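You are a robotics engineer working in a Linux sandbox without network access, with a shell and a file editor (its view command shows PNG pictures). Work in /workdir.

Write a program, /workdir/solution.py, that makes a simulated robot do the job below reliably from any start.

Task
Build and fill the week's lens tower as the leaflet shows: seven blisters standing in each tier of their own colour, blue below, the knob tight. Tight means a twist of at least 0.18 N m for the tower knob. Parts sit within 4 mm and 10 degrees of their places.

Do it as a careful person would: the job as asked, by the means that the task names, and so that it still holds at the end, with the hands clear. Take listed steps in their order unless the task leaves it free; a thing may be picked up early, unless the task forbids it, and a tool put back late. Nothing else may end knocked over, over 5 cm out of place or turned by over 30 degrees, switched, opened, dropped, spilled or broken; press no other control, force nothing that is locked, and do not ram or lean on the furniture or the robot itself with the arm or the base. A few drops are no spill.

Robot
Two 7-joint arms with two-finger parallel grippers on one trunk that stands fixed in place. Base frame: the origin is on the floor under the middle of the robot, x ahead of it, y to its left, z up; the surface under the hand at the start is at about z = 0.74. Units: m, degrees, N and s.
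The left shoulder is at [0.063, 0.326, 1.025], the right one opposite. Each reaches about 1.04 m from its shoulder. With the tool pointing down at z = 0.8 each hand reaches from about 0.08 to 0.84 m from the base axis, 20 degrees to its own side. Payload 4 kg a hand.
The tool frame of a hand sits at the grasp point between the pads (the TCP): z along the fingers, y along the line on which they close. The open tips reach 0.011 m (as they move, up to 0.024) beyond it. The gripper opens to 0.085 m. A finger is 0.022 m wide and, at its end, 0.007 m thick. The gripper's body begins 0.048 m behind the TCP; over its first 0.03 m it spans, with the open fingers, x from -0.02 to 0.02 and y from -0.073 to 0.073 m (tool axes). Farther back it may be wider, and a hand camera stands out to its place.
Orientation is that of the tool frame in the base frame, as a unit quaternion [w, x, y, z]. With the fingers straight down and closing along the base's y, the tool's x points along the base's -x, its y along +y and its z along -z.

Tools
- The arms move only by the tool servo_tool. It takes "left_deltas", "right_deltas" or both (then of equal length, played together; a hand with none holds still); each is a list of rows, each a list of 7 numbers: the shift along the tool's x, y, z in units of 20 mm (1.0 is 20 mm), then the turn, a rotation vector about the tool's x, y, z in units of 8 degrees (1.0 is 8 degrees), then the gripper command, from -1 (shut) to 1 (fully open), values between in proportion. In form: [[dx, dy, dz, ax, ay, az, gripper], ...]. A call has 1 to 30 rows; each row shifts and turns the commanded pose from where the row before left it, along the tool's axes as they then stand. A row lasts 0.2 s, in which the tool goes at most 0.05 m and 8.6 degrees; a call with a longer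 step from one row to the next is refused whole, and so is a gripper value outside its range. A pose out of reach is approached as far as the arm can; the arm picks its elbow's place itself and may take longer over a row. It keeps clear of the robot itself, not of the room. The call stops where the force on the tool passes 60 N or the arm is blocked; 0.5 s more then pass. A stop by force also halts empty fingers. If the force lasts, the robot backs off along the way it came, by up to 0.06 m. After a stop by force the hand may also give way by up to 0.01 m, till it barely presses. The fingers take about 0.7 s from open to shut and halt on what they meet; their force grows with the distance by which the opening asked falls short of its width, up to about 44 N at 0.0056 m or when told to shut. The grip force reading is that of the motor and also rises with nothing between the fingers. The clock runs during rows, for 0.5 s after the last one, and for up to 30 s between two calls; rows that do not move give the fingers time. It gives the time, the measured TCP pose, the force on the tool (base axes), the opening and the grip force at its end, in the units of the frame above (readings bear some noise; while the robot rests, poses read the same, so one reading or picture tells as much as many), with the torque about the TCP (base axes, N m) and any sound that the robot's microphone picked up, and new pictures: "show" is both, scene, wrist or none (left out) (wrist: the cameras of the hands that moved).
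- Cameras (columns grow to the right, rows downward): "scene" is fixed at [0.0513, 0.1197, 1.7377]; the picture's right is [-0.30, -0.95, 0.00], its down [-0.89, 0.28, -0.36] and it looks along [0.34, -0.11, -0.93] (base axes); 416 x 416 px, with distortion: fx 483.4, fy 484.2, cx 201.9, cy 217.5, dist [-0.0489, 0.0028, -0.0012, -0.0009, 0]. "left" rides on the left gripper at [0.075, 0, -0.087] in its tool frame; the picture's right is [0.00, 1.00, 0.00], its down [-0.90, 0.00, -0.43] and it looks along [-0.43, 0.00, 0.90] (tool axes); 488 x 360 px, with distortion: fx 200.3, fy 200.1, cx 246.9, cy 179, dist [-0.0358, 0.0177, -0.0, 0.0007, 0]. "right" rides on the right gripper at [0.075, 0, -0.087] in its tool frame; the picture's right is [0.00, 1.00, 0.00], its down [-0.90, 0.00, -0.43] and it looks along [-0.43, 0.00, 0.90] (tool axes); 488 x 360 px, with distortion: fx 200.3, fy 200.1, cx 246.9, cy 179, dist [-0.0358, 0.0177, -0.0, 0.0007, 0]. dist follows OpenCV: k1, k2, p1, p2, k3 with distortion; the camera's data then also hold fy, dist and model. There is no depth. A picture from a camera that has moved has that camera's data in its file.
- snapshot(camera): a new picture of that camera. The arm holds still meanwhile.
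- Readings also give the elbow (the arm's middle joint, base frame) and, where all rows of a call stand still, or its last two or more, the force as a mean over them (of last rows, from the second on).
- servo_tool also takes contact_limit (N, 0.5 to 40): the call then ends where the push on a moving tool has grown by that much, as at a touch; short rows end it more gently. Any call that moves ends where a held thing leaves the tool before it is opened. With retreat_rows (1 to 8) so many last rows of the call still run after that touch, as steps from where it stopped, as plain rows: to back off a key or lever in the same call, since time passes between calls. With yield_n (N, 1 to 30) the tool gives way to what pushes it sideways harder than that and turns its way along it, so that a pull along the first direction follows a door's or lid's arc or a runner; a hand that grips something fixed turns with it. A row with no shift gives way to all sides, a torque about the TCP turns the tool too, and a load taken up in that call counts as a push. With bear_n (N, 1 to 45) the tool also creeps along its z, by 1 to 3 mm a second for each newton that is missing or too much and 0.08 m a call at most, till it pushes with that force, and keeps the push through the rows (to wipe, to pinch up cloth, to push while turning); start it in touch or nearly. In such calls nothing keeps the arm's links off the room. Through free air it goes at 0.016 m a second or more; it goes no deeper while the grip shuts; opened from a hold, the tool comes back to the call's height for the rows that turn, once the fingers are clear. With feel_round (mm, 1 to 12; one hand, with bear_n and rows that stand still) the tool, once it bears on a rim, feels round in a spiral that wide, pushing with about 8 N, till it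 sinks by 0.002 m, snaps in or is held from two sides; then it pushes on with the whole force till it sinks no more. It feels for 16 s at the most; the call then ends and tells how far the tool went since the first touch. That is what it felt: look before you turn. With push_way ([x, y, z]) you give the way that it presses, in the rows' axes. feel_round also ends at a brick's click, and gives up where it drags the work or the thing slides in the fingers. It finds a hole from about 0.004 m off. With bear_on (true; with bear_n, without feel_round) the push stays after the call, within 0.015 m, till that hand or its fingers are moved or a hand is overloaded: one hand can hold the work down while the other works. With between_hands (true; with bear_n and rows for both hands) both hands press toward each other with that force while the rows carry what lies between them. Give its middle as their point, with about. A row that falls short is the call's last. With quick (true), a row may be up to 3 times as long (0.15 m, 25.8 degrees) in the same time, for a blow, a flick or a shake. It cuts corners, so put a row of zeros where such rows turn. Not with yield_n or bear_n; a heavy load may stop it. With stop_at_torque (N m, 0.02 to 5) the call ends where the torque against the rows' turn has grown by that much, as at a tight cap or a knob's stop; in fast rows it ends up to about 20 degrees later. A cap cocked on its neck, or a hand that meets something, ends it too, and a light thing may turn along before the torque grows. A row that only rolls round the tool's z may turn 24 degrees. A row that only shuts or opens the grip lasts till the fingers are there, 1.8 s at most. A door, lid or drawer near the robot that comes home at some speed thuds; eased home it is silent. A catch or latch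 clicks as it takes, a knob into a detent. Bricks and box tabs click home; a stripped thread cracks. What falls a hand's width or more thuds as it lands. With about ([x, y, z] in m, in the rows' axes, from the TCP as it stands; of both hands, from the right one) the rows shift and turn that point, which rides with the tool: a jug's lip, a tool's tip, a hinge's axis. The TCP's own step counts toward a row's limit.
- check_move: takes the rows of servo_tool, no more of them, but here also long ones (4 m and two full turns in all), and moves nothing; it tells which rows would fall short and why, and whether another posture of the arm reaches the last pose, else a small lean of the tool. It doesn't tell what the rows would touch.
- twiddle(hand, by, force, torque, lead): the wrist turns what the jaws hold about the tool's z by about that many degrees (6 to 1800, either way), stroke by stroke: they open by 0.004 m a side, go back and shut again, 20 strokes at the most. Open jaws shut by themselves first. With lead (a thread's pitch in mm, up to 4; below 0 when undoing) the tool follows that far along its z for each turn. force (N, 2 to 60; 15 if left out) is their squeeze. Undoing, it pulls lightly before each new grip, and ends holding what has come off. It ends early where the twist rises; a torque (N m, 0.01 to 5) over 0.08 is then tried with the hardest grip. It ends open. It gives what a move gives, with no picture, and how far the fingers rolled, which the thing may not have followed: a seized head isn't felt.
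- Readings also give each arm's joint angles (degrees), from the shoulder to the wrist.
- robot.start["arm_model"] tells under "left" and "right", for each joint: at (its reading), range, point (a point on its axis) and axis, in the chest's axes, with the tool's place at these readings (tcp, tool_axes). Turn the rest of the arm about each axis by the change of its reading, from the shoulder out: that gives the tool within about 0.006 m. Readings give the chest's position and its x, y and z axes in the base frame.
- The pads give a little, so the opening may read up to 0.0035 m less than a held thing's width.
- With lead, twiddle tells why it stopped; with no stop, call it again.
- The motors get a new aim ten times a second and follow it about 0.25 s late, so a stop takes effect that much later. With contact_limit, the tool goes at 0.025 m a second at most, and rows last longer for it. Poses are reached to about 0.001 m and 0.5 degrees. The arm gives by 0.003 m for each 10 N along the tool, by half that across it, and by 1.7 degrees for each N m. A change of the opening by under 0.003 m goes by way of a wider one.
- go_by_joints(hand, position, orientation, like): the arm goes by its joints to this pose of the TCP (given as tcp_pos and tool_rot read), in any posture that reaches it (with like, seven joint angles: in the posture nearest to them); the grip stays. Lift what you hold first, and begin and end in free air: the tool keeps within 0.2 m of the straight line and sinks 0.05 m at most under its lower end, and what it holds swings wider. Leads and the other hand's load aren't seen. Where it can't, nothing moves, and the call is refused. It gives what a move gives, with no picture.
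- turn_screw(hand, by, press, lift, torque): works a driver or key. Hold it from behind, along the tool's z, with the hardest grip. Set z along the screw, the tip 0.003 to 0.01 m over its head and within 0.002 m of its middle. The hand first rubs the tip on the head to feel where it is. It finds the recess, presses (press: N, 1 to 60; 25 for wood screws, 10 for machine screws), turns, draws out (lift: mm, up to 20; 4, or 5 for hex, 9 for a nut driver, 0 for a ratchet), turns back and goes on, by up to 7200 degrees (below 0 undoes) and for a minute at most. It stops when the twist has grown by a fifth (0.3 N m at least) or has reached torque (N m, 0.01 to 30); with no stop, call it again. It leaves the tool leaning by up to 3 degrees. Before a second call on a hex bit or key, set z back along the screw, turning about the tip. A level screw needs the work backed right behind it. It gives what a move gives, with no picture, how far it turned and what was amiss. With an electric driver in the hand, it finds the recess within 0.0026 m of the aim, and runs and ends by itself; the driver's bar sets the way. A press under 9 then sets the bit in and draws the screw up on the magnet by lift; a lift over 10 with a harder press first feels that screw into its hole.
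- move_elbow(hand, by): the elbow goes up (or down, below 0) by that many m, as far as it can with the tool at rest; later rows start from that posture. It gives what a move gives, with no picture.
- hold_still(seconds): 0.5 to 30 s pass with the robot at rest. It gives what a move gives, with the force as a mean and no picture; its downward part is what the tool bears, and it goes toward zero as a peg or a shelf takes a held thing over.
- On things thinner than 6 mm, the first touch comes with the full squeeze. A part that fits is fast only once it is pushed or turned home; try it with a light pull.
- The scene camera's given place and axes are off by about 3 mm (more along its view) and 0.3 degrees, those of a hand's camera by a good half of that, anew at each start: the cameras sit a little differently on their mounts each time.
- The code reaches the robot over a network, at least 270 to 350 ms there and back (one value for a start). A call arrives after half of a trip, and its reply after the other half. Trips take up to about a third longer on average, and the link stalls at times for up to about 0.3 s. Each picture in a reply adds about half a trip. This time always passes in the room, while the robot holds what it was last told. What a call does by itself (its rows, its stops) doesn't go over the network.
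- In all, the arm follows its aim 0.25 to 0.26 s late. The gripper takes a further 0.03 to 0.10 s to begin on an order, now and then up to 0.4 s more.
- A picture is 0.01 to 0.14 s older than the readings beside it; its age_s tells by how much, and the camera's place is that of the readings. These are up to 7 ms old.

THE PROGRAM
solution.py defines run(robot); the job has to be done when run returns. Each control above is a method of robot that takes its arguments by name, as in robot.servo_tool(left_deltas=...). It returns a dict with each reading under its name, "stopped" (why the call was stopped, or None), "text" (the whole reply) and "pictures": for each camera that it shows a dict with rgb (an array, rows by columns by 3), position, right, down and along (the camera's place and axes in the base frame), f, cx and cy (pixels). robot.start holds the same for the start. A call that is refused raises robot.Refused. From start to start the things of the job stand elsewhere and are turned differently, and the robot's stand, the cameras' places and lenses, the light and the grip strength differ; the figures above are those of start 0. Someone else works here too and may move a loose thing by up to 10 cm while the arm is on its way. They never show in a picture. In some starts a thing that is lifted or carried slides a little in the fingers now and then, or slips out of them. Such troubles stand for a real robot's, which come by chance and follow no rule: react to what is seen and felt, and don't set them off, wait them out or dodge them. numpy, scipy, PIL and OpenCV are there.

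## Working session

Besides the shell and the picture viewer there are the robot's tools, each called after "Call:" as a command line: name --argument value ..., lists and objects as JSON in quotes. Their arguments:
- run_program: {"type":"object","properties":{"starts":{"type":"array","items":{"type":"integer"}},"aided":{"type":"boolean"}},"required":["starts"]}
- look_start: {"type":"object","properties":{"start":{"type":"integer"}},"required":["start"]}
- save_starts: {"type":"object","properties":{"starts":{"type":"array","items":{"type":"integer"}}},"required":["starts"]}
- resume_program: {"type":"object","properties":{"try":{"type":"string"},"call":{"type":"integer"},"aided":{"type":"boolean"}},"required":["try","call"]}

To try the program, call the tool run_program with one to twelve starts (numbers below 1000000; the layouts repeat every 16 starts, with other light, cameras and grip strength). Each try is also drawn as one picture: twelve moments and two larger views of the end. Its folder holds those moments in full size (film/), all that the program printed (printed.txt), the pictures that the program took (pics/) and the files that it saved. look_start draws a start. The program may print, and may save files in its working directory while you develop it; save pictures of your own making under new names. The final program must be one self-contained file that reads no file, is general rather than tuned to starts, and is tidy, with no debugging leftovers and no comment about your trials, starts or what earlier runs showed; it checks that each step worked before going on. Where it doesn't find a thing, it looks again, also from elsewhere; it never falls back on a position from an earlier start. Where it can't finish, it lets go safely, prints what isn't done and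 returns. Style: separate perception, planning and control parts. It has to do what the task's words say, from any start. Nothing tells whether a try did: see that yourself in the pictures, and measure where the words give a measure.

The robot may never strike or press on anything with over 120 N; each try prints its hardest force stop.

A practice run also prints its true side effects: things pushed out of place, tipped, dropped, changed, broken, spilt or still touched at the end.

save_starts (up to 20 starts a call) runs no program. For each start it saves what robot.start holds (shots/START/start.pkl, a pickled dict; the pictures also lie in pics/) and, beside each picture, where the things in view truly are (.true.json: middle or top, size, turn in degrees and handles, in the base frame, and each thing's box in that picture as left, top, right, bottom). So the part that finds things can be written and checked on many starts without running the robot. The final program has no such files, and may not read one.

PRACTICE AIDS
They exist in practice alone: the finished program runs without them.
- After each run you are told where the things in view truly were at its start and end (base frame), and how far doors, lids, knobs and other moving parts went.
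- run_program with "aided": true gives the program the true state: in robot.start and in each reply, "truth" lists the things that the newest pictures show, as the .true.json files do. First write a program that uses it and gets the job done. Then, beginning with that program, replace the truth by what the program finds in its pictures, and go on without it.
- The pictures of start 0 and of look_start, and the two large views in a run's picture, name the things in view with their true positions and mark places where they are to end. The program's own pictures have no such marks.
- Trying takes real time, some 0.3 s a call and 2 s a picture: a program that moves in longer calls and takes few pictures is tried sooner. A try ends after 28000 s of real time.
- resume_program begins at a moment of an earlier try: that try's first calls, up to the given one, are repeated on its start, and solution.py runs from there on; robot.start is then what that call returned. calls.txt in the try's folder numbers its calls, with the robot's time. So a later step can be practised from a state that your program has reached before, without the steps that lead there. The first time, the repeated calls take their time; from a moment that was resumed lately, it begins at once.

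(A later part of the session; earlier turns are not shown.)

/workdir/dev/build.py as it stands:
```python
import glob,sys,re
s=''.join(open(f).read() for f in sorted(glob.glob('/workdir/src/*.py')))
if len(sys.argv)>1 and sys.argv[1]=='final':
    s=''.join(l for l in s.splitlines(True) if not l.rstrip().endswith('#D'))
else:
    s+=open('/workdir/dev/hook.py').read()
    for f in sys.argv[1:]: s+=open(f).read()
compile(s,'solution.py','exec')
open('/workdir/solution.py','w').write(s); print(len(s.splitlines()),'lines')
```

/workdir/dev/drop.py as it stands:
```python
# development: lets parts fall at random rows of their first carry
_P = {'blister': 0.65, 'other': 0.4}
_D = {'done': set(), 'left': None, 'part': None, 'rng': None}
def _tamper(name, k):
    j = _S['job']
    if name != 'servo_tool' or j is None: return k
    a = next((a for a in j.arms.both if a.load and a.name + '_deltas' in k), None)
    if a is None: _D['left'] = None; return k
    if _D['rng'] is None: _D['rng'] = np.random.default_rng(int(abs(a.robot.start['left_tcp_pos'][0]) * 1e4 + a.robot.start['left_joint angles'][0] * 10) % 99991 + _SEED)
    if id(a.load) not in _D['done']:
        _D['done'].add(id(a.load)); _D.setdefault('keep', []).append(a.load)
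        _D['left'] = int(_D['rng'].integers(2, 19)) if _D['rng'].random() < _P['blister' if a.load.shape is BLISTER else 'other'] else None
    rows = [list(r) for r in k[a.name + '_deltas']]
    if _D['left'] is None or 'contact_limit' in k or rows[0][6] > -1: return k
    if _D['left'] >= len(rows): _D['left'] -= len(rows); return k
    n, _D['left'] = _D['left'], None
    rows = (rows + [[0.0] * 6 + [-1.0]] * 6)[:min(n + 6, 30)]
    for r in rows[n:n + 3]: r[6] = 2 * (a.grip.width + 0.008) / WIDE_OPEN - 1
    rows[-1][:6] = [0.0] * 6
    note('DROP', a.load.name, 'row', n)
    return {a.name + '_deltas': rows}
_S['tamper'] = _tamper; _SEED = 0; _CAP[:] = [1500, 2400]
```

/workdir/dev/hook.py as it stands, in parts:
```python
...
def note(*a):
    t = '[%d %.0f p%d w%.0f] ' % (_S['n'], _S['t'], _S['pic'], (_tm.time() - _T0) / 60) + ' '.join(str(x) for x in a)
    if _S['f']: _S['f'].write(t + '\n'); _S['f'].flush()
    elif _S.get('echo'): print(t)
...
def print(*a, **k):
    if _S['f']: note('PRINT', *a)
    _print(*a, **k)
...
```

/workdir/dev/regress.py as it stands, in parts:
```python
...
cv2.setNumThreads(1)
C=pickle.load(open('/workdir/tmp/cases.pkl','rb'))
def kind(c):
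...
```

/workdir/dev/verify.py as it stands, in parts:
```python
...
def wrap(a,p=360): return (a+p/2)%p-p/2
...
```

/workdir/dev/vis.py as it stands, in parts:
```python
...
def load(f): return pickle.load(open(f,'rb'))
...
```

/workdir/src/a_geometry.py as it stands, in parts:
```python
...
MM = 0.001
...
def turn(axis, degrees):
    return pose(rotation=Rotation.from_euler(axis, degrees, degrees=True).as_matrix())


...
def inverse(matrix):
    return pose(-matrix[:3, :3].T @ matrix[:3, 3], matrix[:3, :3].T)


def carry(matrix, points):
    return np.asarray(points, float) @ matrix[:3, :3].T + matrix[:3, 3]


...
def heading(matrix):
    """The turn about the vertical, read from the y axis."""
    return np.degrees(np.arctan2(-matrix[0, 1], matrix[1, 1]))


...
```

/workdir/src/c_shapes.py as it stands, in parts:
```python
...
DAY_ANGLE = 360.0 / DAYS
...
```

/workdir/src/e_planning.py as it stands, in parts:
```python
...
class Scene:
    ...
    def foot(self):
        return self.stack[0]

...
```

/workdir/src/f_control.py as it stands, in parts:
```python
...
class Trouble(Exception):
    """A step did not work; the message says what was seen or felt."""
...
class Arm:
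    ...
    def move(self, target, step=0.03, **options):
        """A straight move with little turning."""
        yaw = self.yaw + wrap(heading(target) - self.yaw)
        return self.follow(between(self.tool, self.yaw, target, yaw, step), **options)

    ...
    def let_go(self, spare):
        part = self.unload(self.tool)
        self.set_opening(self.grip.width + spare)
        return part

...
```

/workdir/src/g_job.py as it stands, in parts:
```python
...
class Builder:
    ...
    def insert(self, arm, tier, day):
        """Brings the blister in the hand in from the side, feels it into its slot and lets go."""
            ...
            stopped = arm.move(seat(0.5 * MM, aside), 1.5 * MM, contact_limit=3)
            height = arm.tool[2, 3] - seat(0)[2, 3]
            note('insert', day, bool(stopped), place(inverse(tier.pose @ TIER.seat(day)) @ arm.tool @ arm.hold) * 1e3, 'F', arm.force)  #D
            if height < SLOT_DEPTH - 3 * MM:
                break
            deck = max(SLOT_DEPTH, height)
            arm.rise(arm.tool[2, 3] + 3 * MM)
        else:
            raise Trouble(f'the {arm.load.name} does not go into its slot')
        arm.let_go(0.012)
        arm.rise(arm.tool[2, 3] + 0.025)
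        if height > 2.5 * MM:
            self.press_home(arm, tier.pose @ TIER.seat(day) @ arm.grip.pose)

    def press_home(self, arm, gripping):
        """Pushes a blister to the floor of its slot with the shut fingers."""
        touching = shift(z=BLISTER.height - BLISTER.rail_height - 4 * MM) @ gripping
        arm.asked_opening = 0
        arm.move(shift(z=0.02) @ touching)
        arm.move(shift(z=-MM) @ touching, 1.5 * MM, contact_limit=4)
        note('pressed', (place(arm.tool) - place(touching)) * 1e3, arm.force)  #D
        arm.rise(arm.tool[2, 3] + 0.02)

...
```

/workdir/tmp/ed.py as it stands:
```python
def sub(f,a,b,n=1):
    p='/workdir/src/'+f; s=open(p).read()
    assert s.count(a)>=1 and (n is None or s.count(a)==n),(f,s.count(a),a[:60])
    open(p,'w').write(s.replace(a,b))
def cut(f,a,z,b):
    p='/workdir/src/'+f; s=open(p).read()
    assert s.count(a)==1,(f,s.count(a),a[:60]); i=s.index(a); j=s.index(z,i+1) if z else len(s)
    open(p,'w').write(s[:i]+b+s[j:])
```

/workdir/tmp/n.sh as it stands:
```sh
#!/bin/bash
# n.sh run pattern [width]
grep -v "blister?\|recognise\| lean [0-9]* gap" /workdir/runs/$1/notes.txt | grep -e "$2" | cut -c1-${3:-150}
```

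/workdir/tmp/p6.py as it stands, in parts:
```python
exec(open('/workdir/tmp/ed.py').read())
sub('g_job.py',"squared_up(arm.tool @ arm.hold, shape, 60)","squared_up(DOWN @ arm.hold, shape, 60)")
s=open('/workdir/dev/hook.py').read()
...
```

```bash
cd /workdir; tmp/n.sh 026_start105 "purple tier\|blue tier\|tower foot.*[0-9] $\|pressed\|insert" 150 | cut -c1-130 | awk 'NR<8 || NR>36' | head -90; python - <<'E'
import pickle
L=pickle.load(open('/workdir/runs/026_start105/log.pkl','rb')); p=None
for i,e in enumerate(L):
    if e.get('pics'):
        for t in e['reply'].get('truth',[]):
            if t['name']=='purple tier' and t['yaw']!=p: p=t['yaw']; print(i+1,p,t['centre'])
E
```

```text
[44 71 p12 w2] stock purple tier (495.9 -217.9 748.0 y25.6 t0.0)
[44 71 p12 w2] stock blue tier (496.7 118.5 748.0 y25.9 t0.0)
[47 83 p13 w2] tower foot share 0.95 n 110 moved [-0.7  2.6] 0.0 
[53 96 p15 w3] grip blue tier left rank 0 w 34 lean 34 (497.2 125.9 794.9 y-94.1 t146.0)
[61 111 p16 w3]    TRUE hold blue tier [-1.7  0.8  0.2] z 932 {'yaw': -101.0, 'tilt': 0}
[61 111 p16 w3] hold blue tier [0.9 0.3 0.1] [-0.5 -0.   0.2] [ 0.1 -0.1 -0.6]
[64 125 p16 w4] lower blue tier [ 0.8 -0.2 -0. ] F [-0.3 -0.3  0.2] 0
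[366 682 p63 w17] insert 1 False [-0.3  1.1  0.8] F [ 1.3 -0.7  0.2]
[371 687 p64 w17] tower purple tier share 0.88 n 130 moved [0.8 0.5] 0.6 
[387 716 p66 w18] insert 2 True [0.6 0.7 0.1] F [-0.6 -0.7  0.9]
[392 722 p67 w18] tower purple tier share 0.89 n 119 moved [ 0.7 -0.4] 0.2 
[410 752 p69 w19] insert 3 False [0.7 0.7 0.7] F [0.6 0.3 0.1]
[416 766 p70 w19] tower purple tier share 0.97 n 100 moved [-0.3 -0.9] 1.6 
[432 792 p72 w20] insert 4 False [-0.2  0.2  1.7] F [2.1 0.1 0.6]
[437 798 p73 w20] tower purple tier share 0.89 n 88 moved [-0.1 -0.3] 0.2 
[466 858 p76 w21] insert 5 False [ 0.  -1.   2.7] F [0.1 0.3 0.6]
[470 866 p76 w21] pressed [-0.9  1.8 -0.7] [1.4 0.2 2.2]
[474 870 p77 w21] tower purple tier share 0.87 n 63 moved [-1.   0.1] -1.6 
[504 930 p80 w23] insert 6 False [0.6 0.9 1. ] F [ 2.  -1.2 -0.2]
[511 943 p81 w23] tower purple tier share 0.88 n 34 moved [1.4 1.2] -0.0 
[514 947 p82 w23] tower purple tier share 0.95 n 80 moved [0.3 0.1] -0.0 
[561 1036 p86 w26] tower purple tier share 0.98 n 41 moved [ 0.1 -0.2] -0.0 
[566 1047 p87 w26] tower purple tier share 1.00 n 78 moved [-1.2 -1.3] -0.0 
4 -90.0 [0.496, -0.218, 0.765]
312 -100.0 [0.458, -0.038, 0.952]
347 -97.0 [0.456, -0.038, 0.841]
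392 -96.0 [0.456, -0.038, 0.841]
416 -95.0 [0.456, -0.038, 0.841]
474 -96.0 [0.456, -0.038, 0.841]
511 -95.0 [0.456, -0.038, 0.841]
```

```bash
cd /workdir; cat > tmp/p.py <<'E'
import sys; sys.path.insert(0,'/workdir/tmp')
from ed import *
sub('g_job.py','''            raise Trouble(f'the {arm.load.name} does not go into its slot')
        arm.let_go(0.012)
''','''            raise Trouble(f'the {arm.load.name} does not go into its slot')
        self.square_tier(arm, tier)
        arm.let_go(0.012)
''')
sub('g_job.py','''    def press_home(''','''    def square_tier(self, arm, tier):
        """A tier has play on the post. The blister in the hand turns it back to face the day labels."""
        astray = wrap(heading(tier.pose) - heading(self.scene.foot.pose), DAY_ANGLE)
        if 3 < abs(astray) < 10:
            before = inverse(tier.pose) @ arm.tool
            arm.move(tier.pose @ turn('z', -astray) @ before, MM, contact_limit=3)
            was, now = (carry(frame, (0, 0, 0))[:2] @ (1, 1j) for frame in (before, inverse(tier.pose) @ arm.tool))
            tier.pose = tier.pose @ turn('z', 0.8 * np.angle(now / was, deg=True))
            note('square', '%.1f by %.1f' % (astray, np.angle(now / was, deg=True)), arm.force)  #D

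    def press_home(''')
E
python tmp/p.py; sed -i "s/_P = {'blister': 0.65, 'other': 0.4}/_P = {'blister': 0.3, 'other': 0.3}/; s/_SEED = 0; _CAP\[:\] = \[1500, 2400\]/_SEED = 1; _CAP[:] = [1800, 4500]/; s/integers(2, 19)/integers(5, 21)/" dev/drop.py; python dev/build.py dev/drop.py
```

```text
2429 lines
```

Call:
run_program --starts '[112,113,114,115,116,117,118,119,120,121,122,123]' --aided true

```text
start 112: the program ran to its end; ended at 2146 s after 1008 calls; force stops 0; side effects: none; picture: runs/027_start112/film.png
truly, at the start (base frame, m): tower foot middle [0.471, 0.05, 0.829], turned -90.0 degrees; blue tier middle [0.494, 0.257, 0.765], turned -38.0 degrees; spacer ring middle [0.247, 0.346, 0.761], turned 165.0 degrees; blue lens blister middle [0.376, 0.165, 0.775], turned 0.0 degrees; blue lens blister middle [0.376, 0.217, 0.775], turned 0.0 degrees; blue lens blister middle [0.376, 0.269, 0.775], turned 0.0 degrees; blue lens blister middle [0.376, 0.321, 0.775], turned 0.0 degrees; blue lens blister middle [0.296, 0.191, 0.775], turned 0.0 degrees; blue lens blister middle [0.296, 0.243, 0.775], turned 0.0 degrees; blue lens blister middle [0.296, 0.295, 0.775], turned 0.0 degrees; purple tier middle [0.496, -0.118, 0.765], turned -90.0 degrees; spacer ring middle [0.314, -0.308, 0.753], turned -132.0 degrees; purple lens blister middle [0.376, -0.065, 0.775], turned -180.0 degrees; purple lens blister middle [0.376, -0.117, 0.775], turned -180.0 degrees; purple lens blister middle [0.376, -0.169, 0.775], turned -180.0 degrees; purple lens blister middle [0.376, -0.221, 0.775], turned -180.0 degrees
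truly, at the end (base frame, m): tower foot middle [0.471, 0.05, 0.829], turned -90.0 degrees; blue tier middle [0.471, 0.05, 0.781], turned -39.0 degrees; blue lens blister middle [0.431, 0.05, 0.791], turned 179.0 degrees; blue lens blister middle [0.446, 0.082, 0.791], turned 129.0 degrees; purple tier middle [0.471, 0.05, 0.841], turned -91.0 degrees; purple lens blister middle [0.445, 0.02, 0.851], turned -130.0 degrees; purple lens blister middle [0.431, 0.051, 0.851], turned 179.0 degrees; purple lens blister middle [0.446, 0.082, 0.851], turned 128.0 degrees; dust cover middle [0.47, 0.051, 0.892], turned 52.0 degrees; tower knob middle [0.471, 0.05, 0.91], turned -7.0 degrees; folded grey t-shirt middle [0.449, 0.548, 0.769], turned -89.0 degrees; folded grey t-shirt middle [0.456, 0.551, 0.749], turned -91.0 degrees
the blue tier slipped out of the left hand
the blue blister slipped out of the left hand
the blue blister slipped out of the left hand
the blue blister slipped out of the left hand
the blue blister slipped out of the left hand
the purple blister slipped out of the right hand
the lid slipped out of the left hand
the right arm finds no way
The tower is built and filled, and the knob is tight.

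start 113: the program ran to its end; ended at 1635 s after 771 calls; force stops 0; side effects: none; picture: runs/027_start113/film.png
truly, at the start (base frame, m): tower foot middle [0.471, 0.05, 0.829], turned -90.0 degrees; blue tier middle [0.496, 0.218, 0.765], turned -90.0 degrees; spacer ring middle [0.531, 0.33, 0.761], turned -90.0 degrees; blue lens blister middle [0.376, 0.165, 0.775], turned 0.0 degrees; blue lens blister middle [0.376, 0.217, 0.775], turned 0.0 degrees; blue lens blister middle [0.376, 0.269, 0.775], turned 0.0 degrees; blue lens blister middle [0.376, 0.321, 0.775], turned 0.0 degrees; blue lens blister middle [0.296, 0.191, 0.775], turned 0.0 degrees; blue lens blister middle [0.296, 0.243, 0.775], turned 0.0 degrees; blue lens blister middle [0.296, 0.295, 0.775], turned 0.0 degrees; purple tier middle [0.474, -0.131, 0.765], turned -95.0 degrees; spacer ring middle [0.473, -0.261, 0.761], turned -20.0 degrees; purple lens blister middle [0.376, -0.065, 0.775], turned 180.0 degrees; purple lens blister middle [0.376, -0.117, 0.775], turned 180.0 degrees; purple lens blister middle [0.376, -0.169, 0.775], turned 180.0 degrees; purple lens blister middle [0.376, -0.221, 0.775], turned 180.0 degrees
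truly, at the end (base frame, m): tower foot middle [0.471, 0.05, 0.829], turned -90.0 degrees; blue tier middle [0.471, 0.05, 0.781], turned -90.0 degrees; purple tier middle [0.471, 0.05, 0.841], turned -90.0 degrees; purple lens blister middle [0.431, 0.05, 0.851], turned 180.0 degrees; purple lens blister middle [0.446, 0.082, 0.851], turned 129.0 degrees; dust cover middle [0.471, 0.05, 0.892], turned -85.0 degrees; tower knob middle [0.471, 0.05, 0.91], turned 106.0 degrees; folded grey t-shirt middle [0.45, 0.548, 0.769], turned -89.0 degrees; folded grey t-shirt middle [0.457, 0.551, 0.749], turned -91.0 degrees
the blue tier slipped out of the left hand
the blue blister slipped out of the left hand
the purple blister slipped out of the right hand
the purple blister slipped out of the right hand
the purple blister slipped out of the right hand
The tower is built and filled, and the knob is tight.

start 114: the program ran to its end; ended at 1542 s after 754 calls; force stops 0; side effects: none; picture: runs/027_start114/film.png
truly, at the start (base frame, m): tower foot middle [0.531, 0.0, 0.829], turned -90.0 degrees; blue tier middle [0.567, 0.184, 0.765], turned 94.0 degrees; spacer ring middle [0.59, 0.28, 0.761], turned -90.0 degrees; blue lens blister middle [0.435, 0.115, 0.775], turned 0.0 degrees; blue lens blister middle [0.435, 0.167, 0.775], turned 0.0 degrees; blue lens blister middle [0.435, 0.219, 0.775], turned 0.0 degrees; blue lens blister middle [0.435, 0.271, 0.775], turned 0.0 degrees; blue lens blister middle [0.355, 0.141, 0.775], turned 0.0 degrees; blue lens blister middle [0.355, 0.193, 0.775], turned 0.0 degrees; blue lens blister middle [0.355, 0.245, 0.775], turned 0.0 degrees; purple tier middle [0.596, -0.36, 0.762],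 turned -107.0 degrees; spacer ring middle [0.399, -0.333, 0.757], turned 56.0 degrees; purple lens blister middle [0.436, -0.115, 0.775], turned -180.0 degrees; purple lens blister middle [0.436, -0.167, 0.775], turned -180.0 degrees; purple lens blister middle [0.436, -0.219, 0.775], turned -180.0 degrees; purple lens blister middle [0.436, -0.271, 0.775], turned -180.0 degrees
truly, at the end (base frame, m): tower foot middle [0.531, 0.0, 0.829], turned -90.0 degrees; blue tier middle [0.531, 0.0, 0.781], turned 64.0 degrees; spacer ring middle [0.531, 0.0, 0.811], turned -130.0 degrees; blue lens blister middle [0.567, -0.017, 0.791], turned -26.0 degrees; blue lens blister middle [0.54, -0.039, 0.791], turned -77.0 degrees; blue lens blister middle [0.506, -0.032, 0.791], turned -128.0 degrees; blue lens blister middle [0.491, 0.0, 0.791], turned 180.0 degrees; blue lens blister middle [0.507, 0.031, 0.791], turned 129.0 degrees; blue lens blister middle [0.54, 0.039, 0.791], turned 77.0 degrees; blue lens blister middle [0.568, 0.018, 0.791], turned 25.0 degrees; purple tier middle [0.531, 0.0, 0.841], turned -91.0 degrees; spacer ring middle [0.399, -0.333, 0.757], turned 56.0 degrees; purple lens blister middle [0.436, -0.271, 0.775], turned -180.0 degrees; purple lens blister middle [0.356, -0.141, 0.775], turned -180.0 degrees; purple lens blister middle [0.356, -0.245, 0.775], turned -180.0 degrees; dust cover middle [0.366, 0.0, 0.756], turned -90.0 degrees
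the blue blister slipped out of the left hand
the blue blister slipped out of the left hand
the blue blister slipped out of the left hand
the blue blister slipped out of the right hand
the blue blister slipped out of the left hand
the blue blister slipped out of the left hand
the blue blister slipped out of the left hand
the blue blister slipped out of the left hand
the purple blister slipped out of the right hand
the purple blister does not go into its slot
Stopped: the right arm finds no way. Not done: the purple blisters, the second spacer, the lid, the knob.

start 115: the program ran to its end; ended at 1669 s after 815 calls; force stops 0; side effects: none; picture: runs/027_start115/film.png
truly, at the start (base frame, m): tower foot middle [0.471, 0.0, 0.829], turned -90.0 degrees; blue tier middle [0.518, 0.165, 0.765], turned 83.0 degrees; spacer ring middle [0.462, 0.297, 0.761], turned -177.0 degrees; blue lens blister middle [0.376, 0.115, 0.775], turned 0.0 degrees; blue lens blister middle [0.376, 0.167, 0.775], turned 0.0 degrees; blue lens blister middle [0.376, 0.219, 0.775], turned 0.0 degrees; blue lens blister middle [0.376, 0.271, 0.775], turned 0.0 degrees; blue lens blister middle [0.296, 0.141, 0.775], turned 0.0 degrees; blue lens blister middle [0.296, 0.193, 0.775], turned 0.0 degrees; blue lens blister middle [0.296, 0.245, 0.775], turned 0.0 degrees; purple tier middle [0.496, -0.168, 0.765], turned -90.0 degrees; spacer ring middle [0.25, -0.307, 0.761], turned 158.0 degrees; purple lens blister middle [0.376, -0.115, 0.775], turned -180.0 degrees; purple lens blister middle [0.376, -0.167, 0.775], turned -180.0 degrees; purple lens blister middle [0.376, -0.219, 0.775], turned -180.0 degrees; purple lens blister middle [0.376, -0.271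, 0.775], turned -180.0 degrees
truly, at the end (base frame, m): tower foot middle [0.471, 0.0, 0.829], turned -90.0 degrees; blue tier middle [0.472, 0.0, 0.781], turned 62.0 degrees; blue lens blister middle [0.448, 0.032, 0.791], turned 127.0 degrees; blue lens blister middle [0.481, 0.039, 0.791], turned 75.0 degrees; blue lens blister middle [0.508, 0.016, 0.791], turned 24.0 degrees; purple tier middle [0.472, 0.0, 0.841], turned -88.0 degrees; purple lens blister middle [0.432, -0.001, 0.851], turned -179.0 degrees; purple lens blister middle [0.446, 0.031, 0.851], turned 130.0 degrees; purple lens blister middle [0.48, 0.04, 0.851], turned 79.0 degrees; purple lens blister middle [0.507, 0.019, 0.851], turned 27.0 degrees; dust cover middle [0.472, 0.0, 0.892], turned -85.0 degrees; tower knob middle [0.471, 0.0, 0.91], turned 83.0 degrees; folded grey t-shirt middle [0.449, 0.498, 0.769], turned -89.0 degrees; folded grey t-shirt middle [0.456, 0.501, 0.749], turned -91.0 degrees
the blue tier slipped out of the left hand
the blue blister slipped out of the left hand
the blue blister slipped out of the left hand
the blue blister slipped out of the left hand
the purple tier slipped out of the right hand
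the purple blister slipped out of the right hand
The tower is built and filled, and the knob is tight.

start 116: the program ran to its end; ended at 1638 s after 800 calls; force stops 0; side effects: none; picture: runs/027_start116/film.png
truly, at the start (base frame, m): tower foot middle [0.471, 0.05, 0.829], turned -90.0 degrees; blue tier middle [0.496, 0.218, 0.765], turned -90.0 degrees; spacer ring middle [0.557, 0.332, 0.761], turned -113.0 degrees; blue lens blister middle [0.376, 0.165, 0.775], turned 0.0 degrees; blue lens blister middle [0.376, 0.217, 0.775], turned 0.0 degrees; blue lens blister middle [0.376, 0.269, 0.775], turned 0.0 degrees; blue lens blister middle [0.376, 0.321, 0.775], turned 0.0 degrees; blue lens blister middle [0.296, 0.191, 0.775], turned 0.0 degrees; blue lens blister middle [0.296, 0.243, 0.775], turned 0.0 degrees; blue lens blister middle [0.296, 0.295, 0.775], turned 0.0 degrees; purple tier middle [0.496, -0.118, 0.765], turned -90.0 degrees; spacer ring middle [0.276, -0.282, 0.757], turned -147.0 degrees; purple lens blister middle [0.376, -0.065, 0.775], turned 180.0 degrees; purple lens blister middle [0.376, -0.117, 0.775], turned 180.0 degrees; purple lens blister middle [0.376, -0.169, 0.775], turned 180.0 degrees; purple lens blister middle [0.376, -0.221, 0.775], turned 180.0 degrees
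truly, at the end (base frame, m): tower foot middle [0.471, 0.05, 0.829], turned -90.0 degrees; blue tier middle [0.471, 0.05, 0.781], turned -90.0 degrees; purple tier middle [0.471, 0.05, 0.841], turned -89.0 degrees; purple lens blister middle [0.432, 0.05, 0.851], turned -180.0 degrees; dust cover middle [0.472, 0.051, 0.892], turned 86.0 degrees; tower knob middle [0.471, 0.05, 0.91], turned -36.0 degrees; folded grey t-shirt middle [0.45, 0.548, 0.769], turned -89.0 degrees; folded grey t-shirt middle [0.457, 0.551, 0.749], turned -91.0 degrees
the blue blister slipped out of the left hand
the blue blister slipped out of the left hand
the spacer slipped out of the right hand
the purple blister slipped out of the right hand
the purple blister slipped out of the right hand
the spacer slipped out of the left hand
The tower is built and filled, and the knob is tight.

start 117: the program ran to its end; ended at 1338 s after 669 calls; force stops 0; side effects: none; picture: runs/027_start117/film.png
truly, at the start (base frame, m): tower foot middle [0.521, 0.0, 0.829], turned -90.0 degrees; blue tier middle [0.546, 0.168, 0.765], turned -90.0 degrees; spacer ring middle [0.51, 0.279, 0.761], turned -122.0 degrees; blue lens blister middle [0.426, 0.115, 0.775], turned 0.0 degrees; blue lens blister middle [0.426, 0.167, 0.775], turned 0.0 degrees; blue lens blister middle [0.426, 0.219, 0.775], turned 0.0 degrees; blue lens blister middle [0.426, 0.271, 0.775], turned 0.0 degrees; blue lens blister middle [0.346, 0.141, 0.775], turned 0.0 degrees; blue lens blister middle [0.346, 0.193, 0.775], turned 0.0 degrees; blue lens blister middle [0.346, 0.245, 0.775], turned 0.0 degrees; purple tier middle [0.548, -0.25, 0.765], turned -90.0 degrees; spacer ring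 middle [0.423, -0.35, 0.753], turned -97.0 degrees; purple lens blister middle [0.426, -0.115, 0.775], turned -180.0 degrees; purple lens blister middle [0.426, -0.167, 0.775], turned -180.0 degrees; purple lens blister middle [0.426, -0.219, 0.775], turned -180.0 degrees; purple lens blister middle [0.426, -0.271, 0.775], turned -180.0 degrees
truly, at the end (base frame, m): tower foot middle [0.521, 0.0, 0.829], turned -90.0 degrees; blue tier middle [0.521, 0.001, 0.781], turned -90.0 degrees; spacer ring middle [0.51, 0.279, 0.761], turned -122.0 degrees; blue lens blister middle [0.481, 0.001, 0.791], turned 179.0 degrees; blue lens blister middle [0.496, 0.033, 0.791], turned 128.0 degrees; blue lens blister middle [0.53, 0.04, 0.791], turned 77.0 degrees; blue lens blister middle [0.557, 0.018, 0.791], turned 25.0 degrees; blue lens blister middle [0.557, -0.017, 0.791], turned -26.0 degrees; blue lens blister middle [0.53, -0.038, 0.791], turned -78.0 degrees; blue lens blister middle [0.496, -0.03, 0.791], turned -129.0 degrees; purple tier middle [0.521, 0.001, 0.841], turned -89.0 degrees; purple lens blister middle [0.558, -0.016, 0.851], turned -25.0 degrees; purple lens blister middle [0.467, -0.094, 0.762], turned 40.0 degrees; purple lens blister middle [0.531, -0.038, 0.851], turned -76.0 degrees; purple lens blister middle [0.481, 0.0, 0.851], turned -180.0 degrees; purple lens blister middle [0.495, 0.031, 0.851], turned 130.0 degrees
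the blue blister slipped out of the left hand
the purple tier slipped out of the right hand
the purple blister slipped out of the right hand
there is no room to grip the purple blister
there is no room to grip the purple blister
there is no room to grip the purple blister
there is no room to grip the purple blister
there is no room to grip the purple blister
there is no room to grip the purple blister
there is no room to grip the purple blister
there is no room to grip the purple blister
there is no room to grip the purple blister
there is no room to grip the purple blister
there is no room to grip the purple blister
there is no room to grip the purple blister
Stopped: 1 purple blisters are not in the tier. Not done: the purple blisters, the second spacer, the lid, the knob.

start 118: the program ran to its end; ended at 2414 s after 1107 calls; force stops 0; side effects: none; picture: runs/027_start118/film.png
truly, at the start (base frame, m): tower foot middle [0.471, 0.05, 0.829], turned -90.0 degrees; blue tier middle [0.496, 0.267, 0.765], turned -74.0 degrees; spacer ring middle [0.305, 0.331, 0.761], turned 19.0 degrees; blue lens blister middle [0.376, 0.165, 0.775], turned 0.0 degrees; blue lens blister middle [0.376, 0.217, 0.775], turned 0.0 degrees; blue lens blister middle [0.376, 0.269, 0.775], turned 0.0 degrees; blue lens blister middle [0.376, 0.321, 0.775], turned 0.0 degrees; blue lens blister middle [0.296, 0.191, 0.775], turned 0.0 degrees; blue lens blister middle [0.296, 0.243, 0.775], turned 0.0 degrees; blue lens blister middle [0.296, 0.295, 0.775], turned 0.0 degrees; purple tier middle [0.496, -0.118, 0.765], turned -90.0 degrees; spacer ring middle [0.56, -0.264, 0.761], turned 96.0 degrees; purple lens blister middle [0.376, -0.065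, 0.775], turned -180.0 degrees; purple lens blister middle [0.376, -0.117, 0.775], turned -180.0 degrees; purple lens blister middle [0.376, -0.169, 0.775], turned -180.0 degrees; purple lens blister middle [0.376, -0.221, 0.775], turned -180.0 degrees
truly, at the end (base frame, m): tower foot middle [0.471, 0.05, 0.829], turned -90.0 degrees; blue tier middle [0.471, 0.05, 0.781], turned -90.0 degrees; blue lens blister middle [0.43, 0.049, 0.791], turned -180.0 degrees; blue lens blister middle [0.48, 0.01, 0.791], turned -76.0 degrees; blue lens blister middle [0.446, 0.018, 0.791], turned -128.0 degrees; purple tier middle [0.471, 0.05, 0.841], turned -90.0 degrees; purple lens blister middle [0.48, 0.011, 0.851], turned -78.0 degrees; purple lens blister middle [0.446, 0.019, 0.851], turned -129.0 degrees; purple lens blister middle [0.43, 0.049, 0.851], turned 180.0 degrees; dust cover middle [0.471, 0.05, 0.892], turned -85.0 degrees; tower knob middle [0.471, 0.05, 0.91], turned 107.0 degrees; folded grey t-shirt middle [0.449, 0.548, 0.769], turned -89.0 degrees; folded grey t-shirt middle [0.456, 0.551, 0.749], turned -91.0 degrees
the blue blister slipped out of the left hand
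the blue blister slipped out of the left hand
the blue blister slipped out of the left hand
the purple blister slipped out of the right hand
the purple blister could not be picked up
the purple blister slipped out of the right hand
the purple blister could not be picked up
the purple blister slipped out of the right hand
there is no room to grip the purple blister
the spacer slipped out of the left hand
The tower is built and filled, and the knob is tight.

start 119: the program ran to its end; ended at 2711 s after 1145 calls; force stops 0; side effects: none; picture: runs/027_start119/film.png
truly, at the start (base frame, m): tower foot middle [0.471, 0.05, 0.829], turned -90.0 degrees; blue tier middle [0.511, 0.227, 0.765], turned -70.0 degrees; spacer ring middle [0.484, 0.343, 0.761], turned 141.0 degrees; blue lens blister middle [0.376, 0.165, 0.775], turned 0.0 degrees; blue lens blister middle [0.376, 0.217, 0.775], turned 0.0 degrees; blue lens blister middle [0.376, 0.269, 0.775], turned 0.0 degrees; blue lens blister middle [0.376, 0.321, 0.775], turned 0.0 degrees; blue lens blister middle [0.296, 0.191, 0.775], turned 0.0 degrees; blue lens blister middle [0.296, 0.243, 0.775], turned 0.0 degrees; blue lens blister middle [0.296, 0.295, 0.775], turned 0.0 degrees; purple tier middle [0.496, -0.118, 0.765], turned -90.0 degrees; spacer ring middle [0.268, -0.282, 0.757], turned -19.0 degrees; purple lens blister middle [0.376, -0.065, 0.775], turned -180.0 degrees; purple lens blister middle [0.376, -0.117, 0.775], turned -180.0 degrees; purple lens blister middle [0.376, -0.169, 0.775], turned -180.0 degrees; purple lens blister middle [0.376, -0.221, 0.775], turned -180.0 degrees
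truly, at the end (base frame, m): tower foot middle [0.471, 0.05, 0.829], turned -90.0 degrees; blue tier middle [0.471, 0.05, 0.781], turned -90.0 degrees; spacer ring middle [0.5, 0.311, 0.763], turned 81.0 degrees; blue lens blister middle [0.506, 0.032, 0.791], turned -27.0 degrees; blue lens blister middle [0.431, 0.05, 0.791], turned 179.0 degrees; blue lens blister middle [0.479, 0.089, 0.791], turned 77.0 degrees; blue lens blister middle [0.507, 0.066, 0.791], turned 25.0 degrees; purple tier middle [0.471, 0.05, 0.841], turned -90.0 degrees; purple lens blister middle [0.431, 0.05, 0.851], turned 180.0 degrees; purple lens blister middle [0.446, 0.081, 0.851], turned 129.0 degrees; purple lens blister middle [0.479, 0.088, 0.851], turned 77.0 degrees; purple lens blister middle [0.507, 0.067, 0.851], turned 25.0 degrees; purple lens blister middle [0.506, 0.032, 0.851], turned -25.0 degrees; purple lens blister middle [0.479, 0.01, 0.851], turned -78.0 degrees; purple lens blister middle [0.446, 0.019, 0.851], turned -129.0 degrees; dust cover middle [0.314, 0.015, 0.756], turned 176.0 degrees
the purple tier slipped out of the right hand
the purple blister slipped out of the right hand
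the spacer slipped out of the left hand
the spacer is nowhere to be seen
the spacer is nowhere to be seen
the spacer is nowhere to be seen
the spacer is nowhere to be seen
 call
    if _S['n'] > _CAP[0] or _tm.time() - _T0 > _CAP[1]: raise RuntimeError('dev cap')
                                                        ^^^^^^^^^^^^^^^^^^^^^^^^^^^^^
RuntimeError: dev cap

start 120: the program ran to its end; ended at 2191 s after 1004 calls; force stops 0; side effects: none; picture: runs/027_start120/film.png
truly, at the start (base frame, m): tower foot middle [0.571, 0.05, 0.829], turned -90.0 degrees; blue tier middle [0.596, 0.218, 0.765], turned -90.0 degrees; spacer ring middle [0.683, 0.317, 0.757], turned 13.0 degrees; blue lens blister middle [0.476, 0.165, 0.775], turned 0.0 degrees; blue lens blister middle [0.476, 0.217, 0.775], turned 0.0 degrees; blue lens blister middle [0.476, 0.269, 0.775], turned 0.0 degrees; blue lens blister middle [0.476, 0.321, 0.775], turned 0.0 degrees; blue lens blister middle [0.396, 0.191, 0.775], turned 0.0 degrees; blue lens blister middle [0.396, 0.243, 0.775], turned 0.0 degrees; blue lens blister middle [0.396, 0.295, 0.775], turned 0.0 degrees; purple tier middle [0.596, -0.118, 0.765], turned -90.0 degrees; spacer ring middle [0.384, -0.243, 0.761], turned -178.0 degrees; purple lens blister middle [0.476, -0.065, 0.775], turned -180.0 degrees; purple lens blister middle [0.476, -0.117, 0.775], turned -180.0 degrees; purple lens blister middle [0.476, -0.169, 0.775], turned -180.0 degrees; purple lens blister middle [0.476, -0.221, 0.775], turned -180.0 degrees
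truly, at the end (base frame, m): tower foot middle [0.571, 0.05, 0.829], turned -90.0 degrees; blue tier middle [0.57, 0.051, 0.781], turned -90.0 degrees; blue lens blister middle [0.53, 0.05, 0.791], turned -180.0 degrees; blue lens blister middle [0.545, 0.082, 0.791], turned 128.0 degrees; blue lens blister middle [0.58, 0.09, 0.791], turned 77.0 degrees; purple tier middle [0.571, 0.05, 0.841], turned -90.0 degrees; purple lens blister middle [0.546, 0.018, 0.851], turned -129.0 degrees; purple lens blister middle [0.531, 0.05, 0.851], turned 179.0 degrees; purple lens blister middle [0.546, 0.081, 0.851], turned 128.0 degrees; purple lens blister middle [0.58, 0.088, 0.851], turned 77.0 degrees; dust cover middle [0.571, 0.05, 0.892], turned -85.0 degrees; tower knob middle [0.571, 0.05, 0.91], turned -22.0 degrees; folded grey t-shirt middle [0.549, 0.548, 0.769], turned -89.0 degrees; folded grey t-shirt middle [0.556, 0.551, 0.749], turned -91.0 degrees
the blue blister slipped out of the left hand
the blue blister slipped out of the left hand
the blue blister slipped out of the left hand
the blue blister slipped out of the left hand
the purple blister slipped out of the right hand
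the purple blister slipped out of the right hand
there is no room to grip the purple blister
the purple blister slipped out of the right hand
the purple blister slipped out of the right hand
the purple blister slipped out of the right hand
The tower is built and filled, and the knob is tight.

start 121: the program ran to its end; ended at 2181 s after 991 calls; force stops 0; side effects: none; picture: runs/027_start121/film.png
truly, at the start (base frame, m): tower foot middle [0.456, -0.038, 0.829], turned 2.0 degrees; blue tier middle [0.496, 0.118, 0.765], turned -90.0 degrees; spacer ring middle [0.579, 0.23, 0.759], turned 125.0 degrees; blue lens blister middle [0.376, 0.065, 0.775], turned 0.0 degrees; blue lens blister middle [0.376, 0.117, 0.775], turned 0.0 degrees; blue lens blister middle [0.376, 0.169, 0.775], turned 0.0 degrees; blue lens blister middle [0.376, 0.221, 0.775], turned 0.0 degrees; blue lens blister middle [0.296, 0.091, 0.775], turned 0.0 degrees; blue lens blister middle [0.296, 0.143, 0.775], turned 0.0 degrees; blue lens blister middle [0.296, 0.195, 0.775], turned 0.0 degrees; purple tier middle [0.496, -0.218, 0.765], turned -90.0 degrees; spacer ring middle [0.403, -0.426, 0.753], turned -75.0 degrees; purple lens blister middle [0.376, -0.165, 0.775], turned -180.0 degrees; purple lens blister middle [0.376, -0.217, 0.775], turned -180.0 degrees; purple lens blister middle [0.376, -0.269, 0.775], turned -180.0 degrees; purple lens blister middle [0.376, -0.321, 0.775], turned -180.0 degrees
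truly, at the end (base frame, m): tower foot middle [0.456, -0.038, 0.829], turned 2.0 degrees; blue tier middle [0.456, -0.038, 0.781], turned -101.0 degrees; purple tier middle [0.456, -0.038, 0.841], turned -101.0 degrees; purple lens blister middle [0.417, -0.03, 0.851], turned 169.0 degrees; dust cover middle [0.455, -0.038, 0.892], turned -90.0 degrees; tower knob middle [0.456, -0.038, 0.91], turned 8.0 degrees; folded grey t-shirt middle [0.449, 0.448, 0.769], turned -89.0 degrees; folded grey t-shirt middle [0.456, 0.451, 0.749], turned -91.0 degrees
the blue blister slipped out of the left hand
the blue blister slipped out of the left hand
the blue blister slipped out of the left hand
the blue blister slipped out of the left hand
the spacer slipped out of the right hand
the spacer slipped out of the right hand
the purple blister slipped out of the right hand
the purple blister slipped out of the right hand
the purple blister slipped out of the right hand
the purple blister slipped out of the right hand
the spacer slipped out of the left hand
The tower is built and filled, and the knob is tight.

start 122: the program ran to its end; ended at 1481 s after 726 calls; force stops 0; side effects: none; picture: runs/027_start122/film.png
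truly, at the start (base frame, m): tower foot middle [0.471, 0.05, 0.829], turned -90.0 degrees; blue tier middle [0.483, 0.236, 0.765], turned -84.0 degrees; spacer ring middle [0.549, 0.34, 0.761], turned -63.0 degrees; blue lens blister middle [0.376, 0.165, 0.775], turned 0.0 degrees; blue lens blister middle [0.376, 0.217, 0.775], turned 0.0 degrees; blue lens blister middle [0.376, 0.269, 0.775], turned 0.0 degrees; blue lens blister middle [0.376, 0.321, 0.775], turned 0.0 degrees; blue lens blister middle [0.296, 0.191, 0.775], turned 0.0 degrees; blue lens blister middle [0.296, 0.243, 0.775], turned 0.0 degrees; blue lens blister middle [0.296, 0.295, 0.775], turned 0.0 degrees; purple tier middle [0.496, -0.118, 0.765], turned -90.0 degrees; spacer ring middle [0.518, -0.375, 0.753], turned -81.0 degrees; purple lens blister middle [0.376, -0.065, 0.775], turned 180.0 degrees; purple lens blister middle [0.376, -0.117, 0.775], turned 180.0 degrees; purple lens blister middle [0.376, -0.169, 0.775], turned 180.0 degrees; purple lens blister middle [0.376, -0.221, 0.775], turned 180.0 degrees
truly, at the end (base frame, m): tower foot middle [0.471, 0.05, 0.829], turned -90.0 degrees; blue tier middle [0.471, 0.05, 0.781], turned -92.0 degrees; purple tier middle [0.472, 0.05, 0.841], turned -90.0 degrees; purple lens blister middle [0.431, 0.05, 0.851], turned -180.0 degrees; dust cover middle [0.472, 0.05, 0.892], turned 105.0 degrees; tower knob middle [0.471, 0.05, 0.91], turned 16.0 degrees; folded grey t-shirt middle [0.45, 0.548, 0.769], turned -89.0 degrees; folded grey t-shirt middle [0.457, 0.551, 0.749], turned -91.0 degrees
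the blue blister slipped out of the left hand
the purple blister slipped out of the right hand
the purple blister slipped out of the right hand
The tower is built and filled, and the knob is tight.

start 123: the program ran to its end; ended at 1711 s after 763 calls; force stops 0; side effects: none; picture: runs/027_start123/film.png
truly, at the start (base frame, m): tower foot middle [0.594, -0.054, 0.829], turned 13.0 degrees; blue tier middle [0.596, 0.118, 0.765], turned -90.0 degrees; spacer ring middle [0.656, 0.216, 0.761], turned -172.0 degrees; blue lens blister middle [0.476, 0.065, 0.775], turned 0.0 degrees; blue lens blister middle [0.476, 0.117, 0.775], turned 0.0 degrees; blue lens blister middle [0.476, 0.169, 0.775], turned 0.0 degrees; blue lens blister middle [0.476, 0.221, 0.775], turned 0.0 degrees; blue lens blister middle [0.396, 0.091, 0.775], turned 0.0 degrees; blue lens blister middle [0.396, 0.143, 0.775], turned 0.0 degrees; blue lens blister middle [0.396, 0.195, 0.775], turned 0.0 degrees; purple tier middle [0.685, -0.375, 0.763], turned -156.0 degrees; spacer ring middle [0.384, -0.408, 0.753], turned -123.0 degrees; purple lens blister middle [0.476, -0.165, 0.775], turned -180.0 degrees; purple lens blister middle [0.476, -0.217, 0.775], turned -180.0 degrees; purple lens blister middle [0.476, -0.269, 0.775], turned -180.0 degrees; purple lens blister middle [0.476, -0.321, 0.775], turned -180.0 degrees
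truly, at the end (base frame, m): tower foot middle [0.594, -0.053, 0.829], turned 12.0 degrees; blue tier middle [0.594, -0.053, 0.781], turned -39.0 degrees; purple tier middle [0.594, -0.053, 0.841], turned -142.0 degrees; purple lens blister middle [0.569, -0.084, 0.851], turned -129.0 degrees; purple lens blister middle [0.555, -0.053, 0.851], turned 178.0 degrees; dust cover middle [0.594, -0.054, 0.892], turned -96.0 degrees; tower knob middle [0.594, -0.053, 0.91], turned -78.0 degrees; folded grey t-shirt middle [0.549, 0.448, 0.769], turned -89.0 degrees; folded grey t-shirt middle [0.556, 0.451, 0.749], turned -91.0 degrees
the left arm did not arrive (out of reach)
the blue blister slipped out of the left hand
the purple blister slipped out of the right hand
the spacer slipped out of the right hand
The tower is built and filled, and the knob is tight.
```

```bash
cd /workdir; tmp/n.sh 027_start114 . 190 | tail -48 | grep -v "either\|standing?"
```

```text
[719 1469 p120 w38] no way right 3 (567.2 159.6 832.6 y90.0 t180.0)
[720 1469 p120 w38] check right hand would fall short: row 11 (row 11: joint 4 at its end (1 is at the shoulder); short by 0.023 m and 7.0 degrees; another posture of the arm reaches the las
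[720 1469 p120 w38] no way right 4 (571.7 157.8 832.6 y-150.0 t180.0)
[721 1469 p120 w38] check right hand would fall short: row 14, 15 (row 14: joint 4 at its end (1 is at the shoulder); short by 0.011 m and 5.0 degrees; another posture of the arm reaches the
[721 1469 p120 w38] no way right 5 (572.6 158.9 832.6 y-120.0 t180.0)
[722 1469 p120 w38] check right hand would fall short: row 17, 18 (row 17: joint 4 at its end (1 is at the shoulder); short by 0.009 m and 5.0 degrees; another posture of the arm reaches the
[722 1469 p120 w38] no way right 6 (572.8 160.4 832.6 y-90.0 t180.0)
[723 1469 p120 w38] check right hand would fall short: row 20, 21, 22 (row 20: joint 4 at its end (1 is at the shoulder); short by 0.008 m and 5.0 degrees; another posture of the arm reaches
[723 1469 p120 w38] no way right 7 (572.2 161.7 832.6 y-60.0 t180.0)
[724 1469 p120 w38] check right hand would fall short: row 23, 24, 25, 26 (row 23: joint 4 at its end (1 is at the shoulder); short by 0.009 m and 8.0 degrees; another posture of the arm rea
[724 1469 p120 w38] no way right 8 (569.6 162.8 832.6 y-0.0 t180.0)
[725 1469 p120 w38] check right hand would fall short: row 21, 22, 23, 24, 25, 26 (row 21: joint 4 at its end (1 is at the shoulder); short by 0.003 m and 2.0 degrees; another posture of the
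[725 1469 p120 w38] no way right 9 (571.1 162.6 832.6 y-30.0 t180.0)
[726 1469 p120 w38] check right hand would fall short: row 14, 15 (row 14: joint 4 at its end (1 is at the shoulder); short by 0.008 m and 3.0 degrees; another posture of the arm reaches the
[727 1469 p120 w38] check right hand would fall short: row 23, 24, 25, 26, 27, 28, 29, 30 (row 23: joint 4 at its end (1 is at the shoulder); short by 0.006 m and 7.0 degrees; another postur
[727 1469 p120 w38] no way right 10 (567.4 161.1 832.6 y60.0 t180.0)
[728 1469 p120 w38] check right hand would fall short: row 23, 24, 25, 26 (row 23: joint 4 at its end (1 is at the shoulder); short by 0.012 m and 14.0 degrees; another posture of the arm re
[729 1469 p120 w38] check right hand would fall short: row 17, 18 (row 17: joint 7 at its end (1 is at the shoulder); short by 0.009 m and 6.0 degrees; another posture of the arm reaches the
[729 1469 p120 w38] no way right 11 (568.3 162.2 832.6 y30.0 t180.0)
[732 1501 p120 w38] check right hand would fall short: row 22, 23, 24, 25 (row 22: joint 4 at its end (1 is at the shoulder); short by 0.008 m and 3.0 degrees; another posture of the arm rea
[732 1501 p120 w38] no way right 0 (568.9 157.4 832.6 y150.0 t180.0)
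[733 1501 p120 w39] check right hand would fall short: row 23, 24, 25 (row 23: joint 4 at its end (1 is at the shoulder); short by 0.009 m and 4.0 degrees; another posture of the arm reaches
[733 1501 p120 w39] no way right 1 (567.8 158.3 832.6 y120.0 t180.0)
[734 1501 p120 w39] check right hand would fall short: row 21, 22, 23, 24 (row 21: joint 4 at its end (1 is at the shoulder); short by 0.006 m and 2.0 degrees; another posture of the arm rea
[734 1501 p120 w39] no way right 2 (570.4 157.2 832.6 y180.0 t180.0)
[735 1501 p120 w39] check right hand would fall short: row 24, 25, 26 (row 24: joint 4 at its end (1 is at the shoulder); short by 0.025 m and 14.0 degrees; another posture of the arm reache
[735 1501 p120 w39] no way right 3 (567.2 159.6 832.6 y90.0 t180.0)
[736 1501 p120 w39] check right hand would fall short: row 18, 19 (row 18: joint 4 at its end (1 is at the shoulder); short by 0.004 m and 1.0 degrees; another posture of the arm reaches the
[736 1501 p120 w39] no way right 4 (571.7 157.8 832.6 y-150.0 t180.0)
[737 1501 p120 w39] check right hand would fall short: row 17, 18 (row 17: joint 4 at its end (1 is at the shoulder); short by 0.004 m and 1.0 degrees; another posture of the arm reaches the
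[737 1501 p120 w39] no way right 5 (572.6 158.9 832.6 y-120.0 t180.0)
[738 1501 p120 w39] check right hand would fall short: row 17, 18 (row 17: joint 4 at its end (1 is at the shoulder); short by 0.005 m and 1.0 degrees; another posture of the arm reaches the
[738 1501 p120 w39] no way right 6 (572.8 160.4 832.6 y-90.0 t180.0)
[739 1501 p120 w39] check right hand would fall short: row 17, 18 (row 17: joint 4 at its end (1 is at the shoulder); short by 0.005 m and 1.0 degrees; another posture of the arm reaches the
[739 1501 p120 w39] no way right 7 (572.2 161.7 832.6 y-60.0 t180.0)
[740 1501 p120 w39] check right hand would fall short: row 17, 18 (row 17: joint 4 at its end (1 is at the shoulder); short by 0.004 m and 0.0 degrees; another posture of the arm reaches the
[740 1501 p120 w39] no way right 8 (569.6 162.8 832.6 y-0.0 t180.0)
[741 1501 p120 w39] check right hand would fall short: row 17, 18 (row 17: joint 4 at its end (1 is at the shoulder); short by 0.005 m and 0.0 degrees; another posture of the arm reaches the
[741 1501 p120 w39] no way right 9 (571.1 162.6 832.6 y-30.0 t180.0)
[742 1501 p120 w39] check right hand would fall short: row 24, 25, 26 (row 24: joint 4 at its end (1 is at the shoulder); short by 0.012 m and 7.0 degrees; another posture of the arm reaches
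[743 1501 p120 w39] check right hand would fall short: row 17, 18 (row 17: joint 7 at its end (1 is at the shoulder); short by 0.023 m and 3.0 degrees; another posture of the arm reaches the
[743 1501 p120 w39] no way right 10 (567.4 161.1 832.6 y60.0 t180.0)
[744 1501 p120 w39] check right hand would fall short: row 18 (row 18: joint 4 at its end (1 is at the shoulder); short by 0.026 m and 2.0 degrees; another posture of the arm reaches the las
[745 1501 p120 w39] check right hand would fall short: row 24, 25, 26, 27, 28, 29, 30 (row 24: joint 4 at its end (1 is at the shoulder); short by 0.006 m and 4.0 degrees; another posture of
[745 1501 p120 w39] no way right 11 (568.3 162.2 832.6 y30.0 t180.0)
[745 1501 p120 w39] PRINT Stopped: the right arm finds no way. Not done: the purple blisters, the second spacer, the lid, the knob.
[749 1534 p120 w40] put down purple blister True (510.0 -140.0 748.0 y150.0 t0.0) True [-0.8 -0.2  4.5] [ 0.5 -0.5 -0.1]
[754 1542 p120 w40] end cpu 300
```

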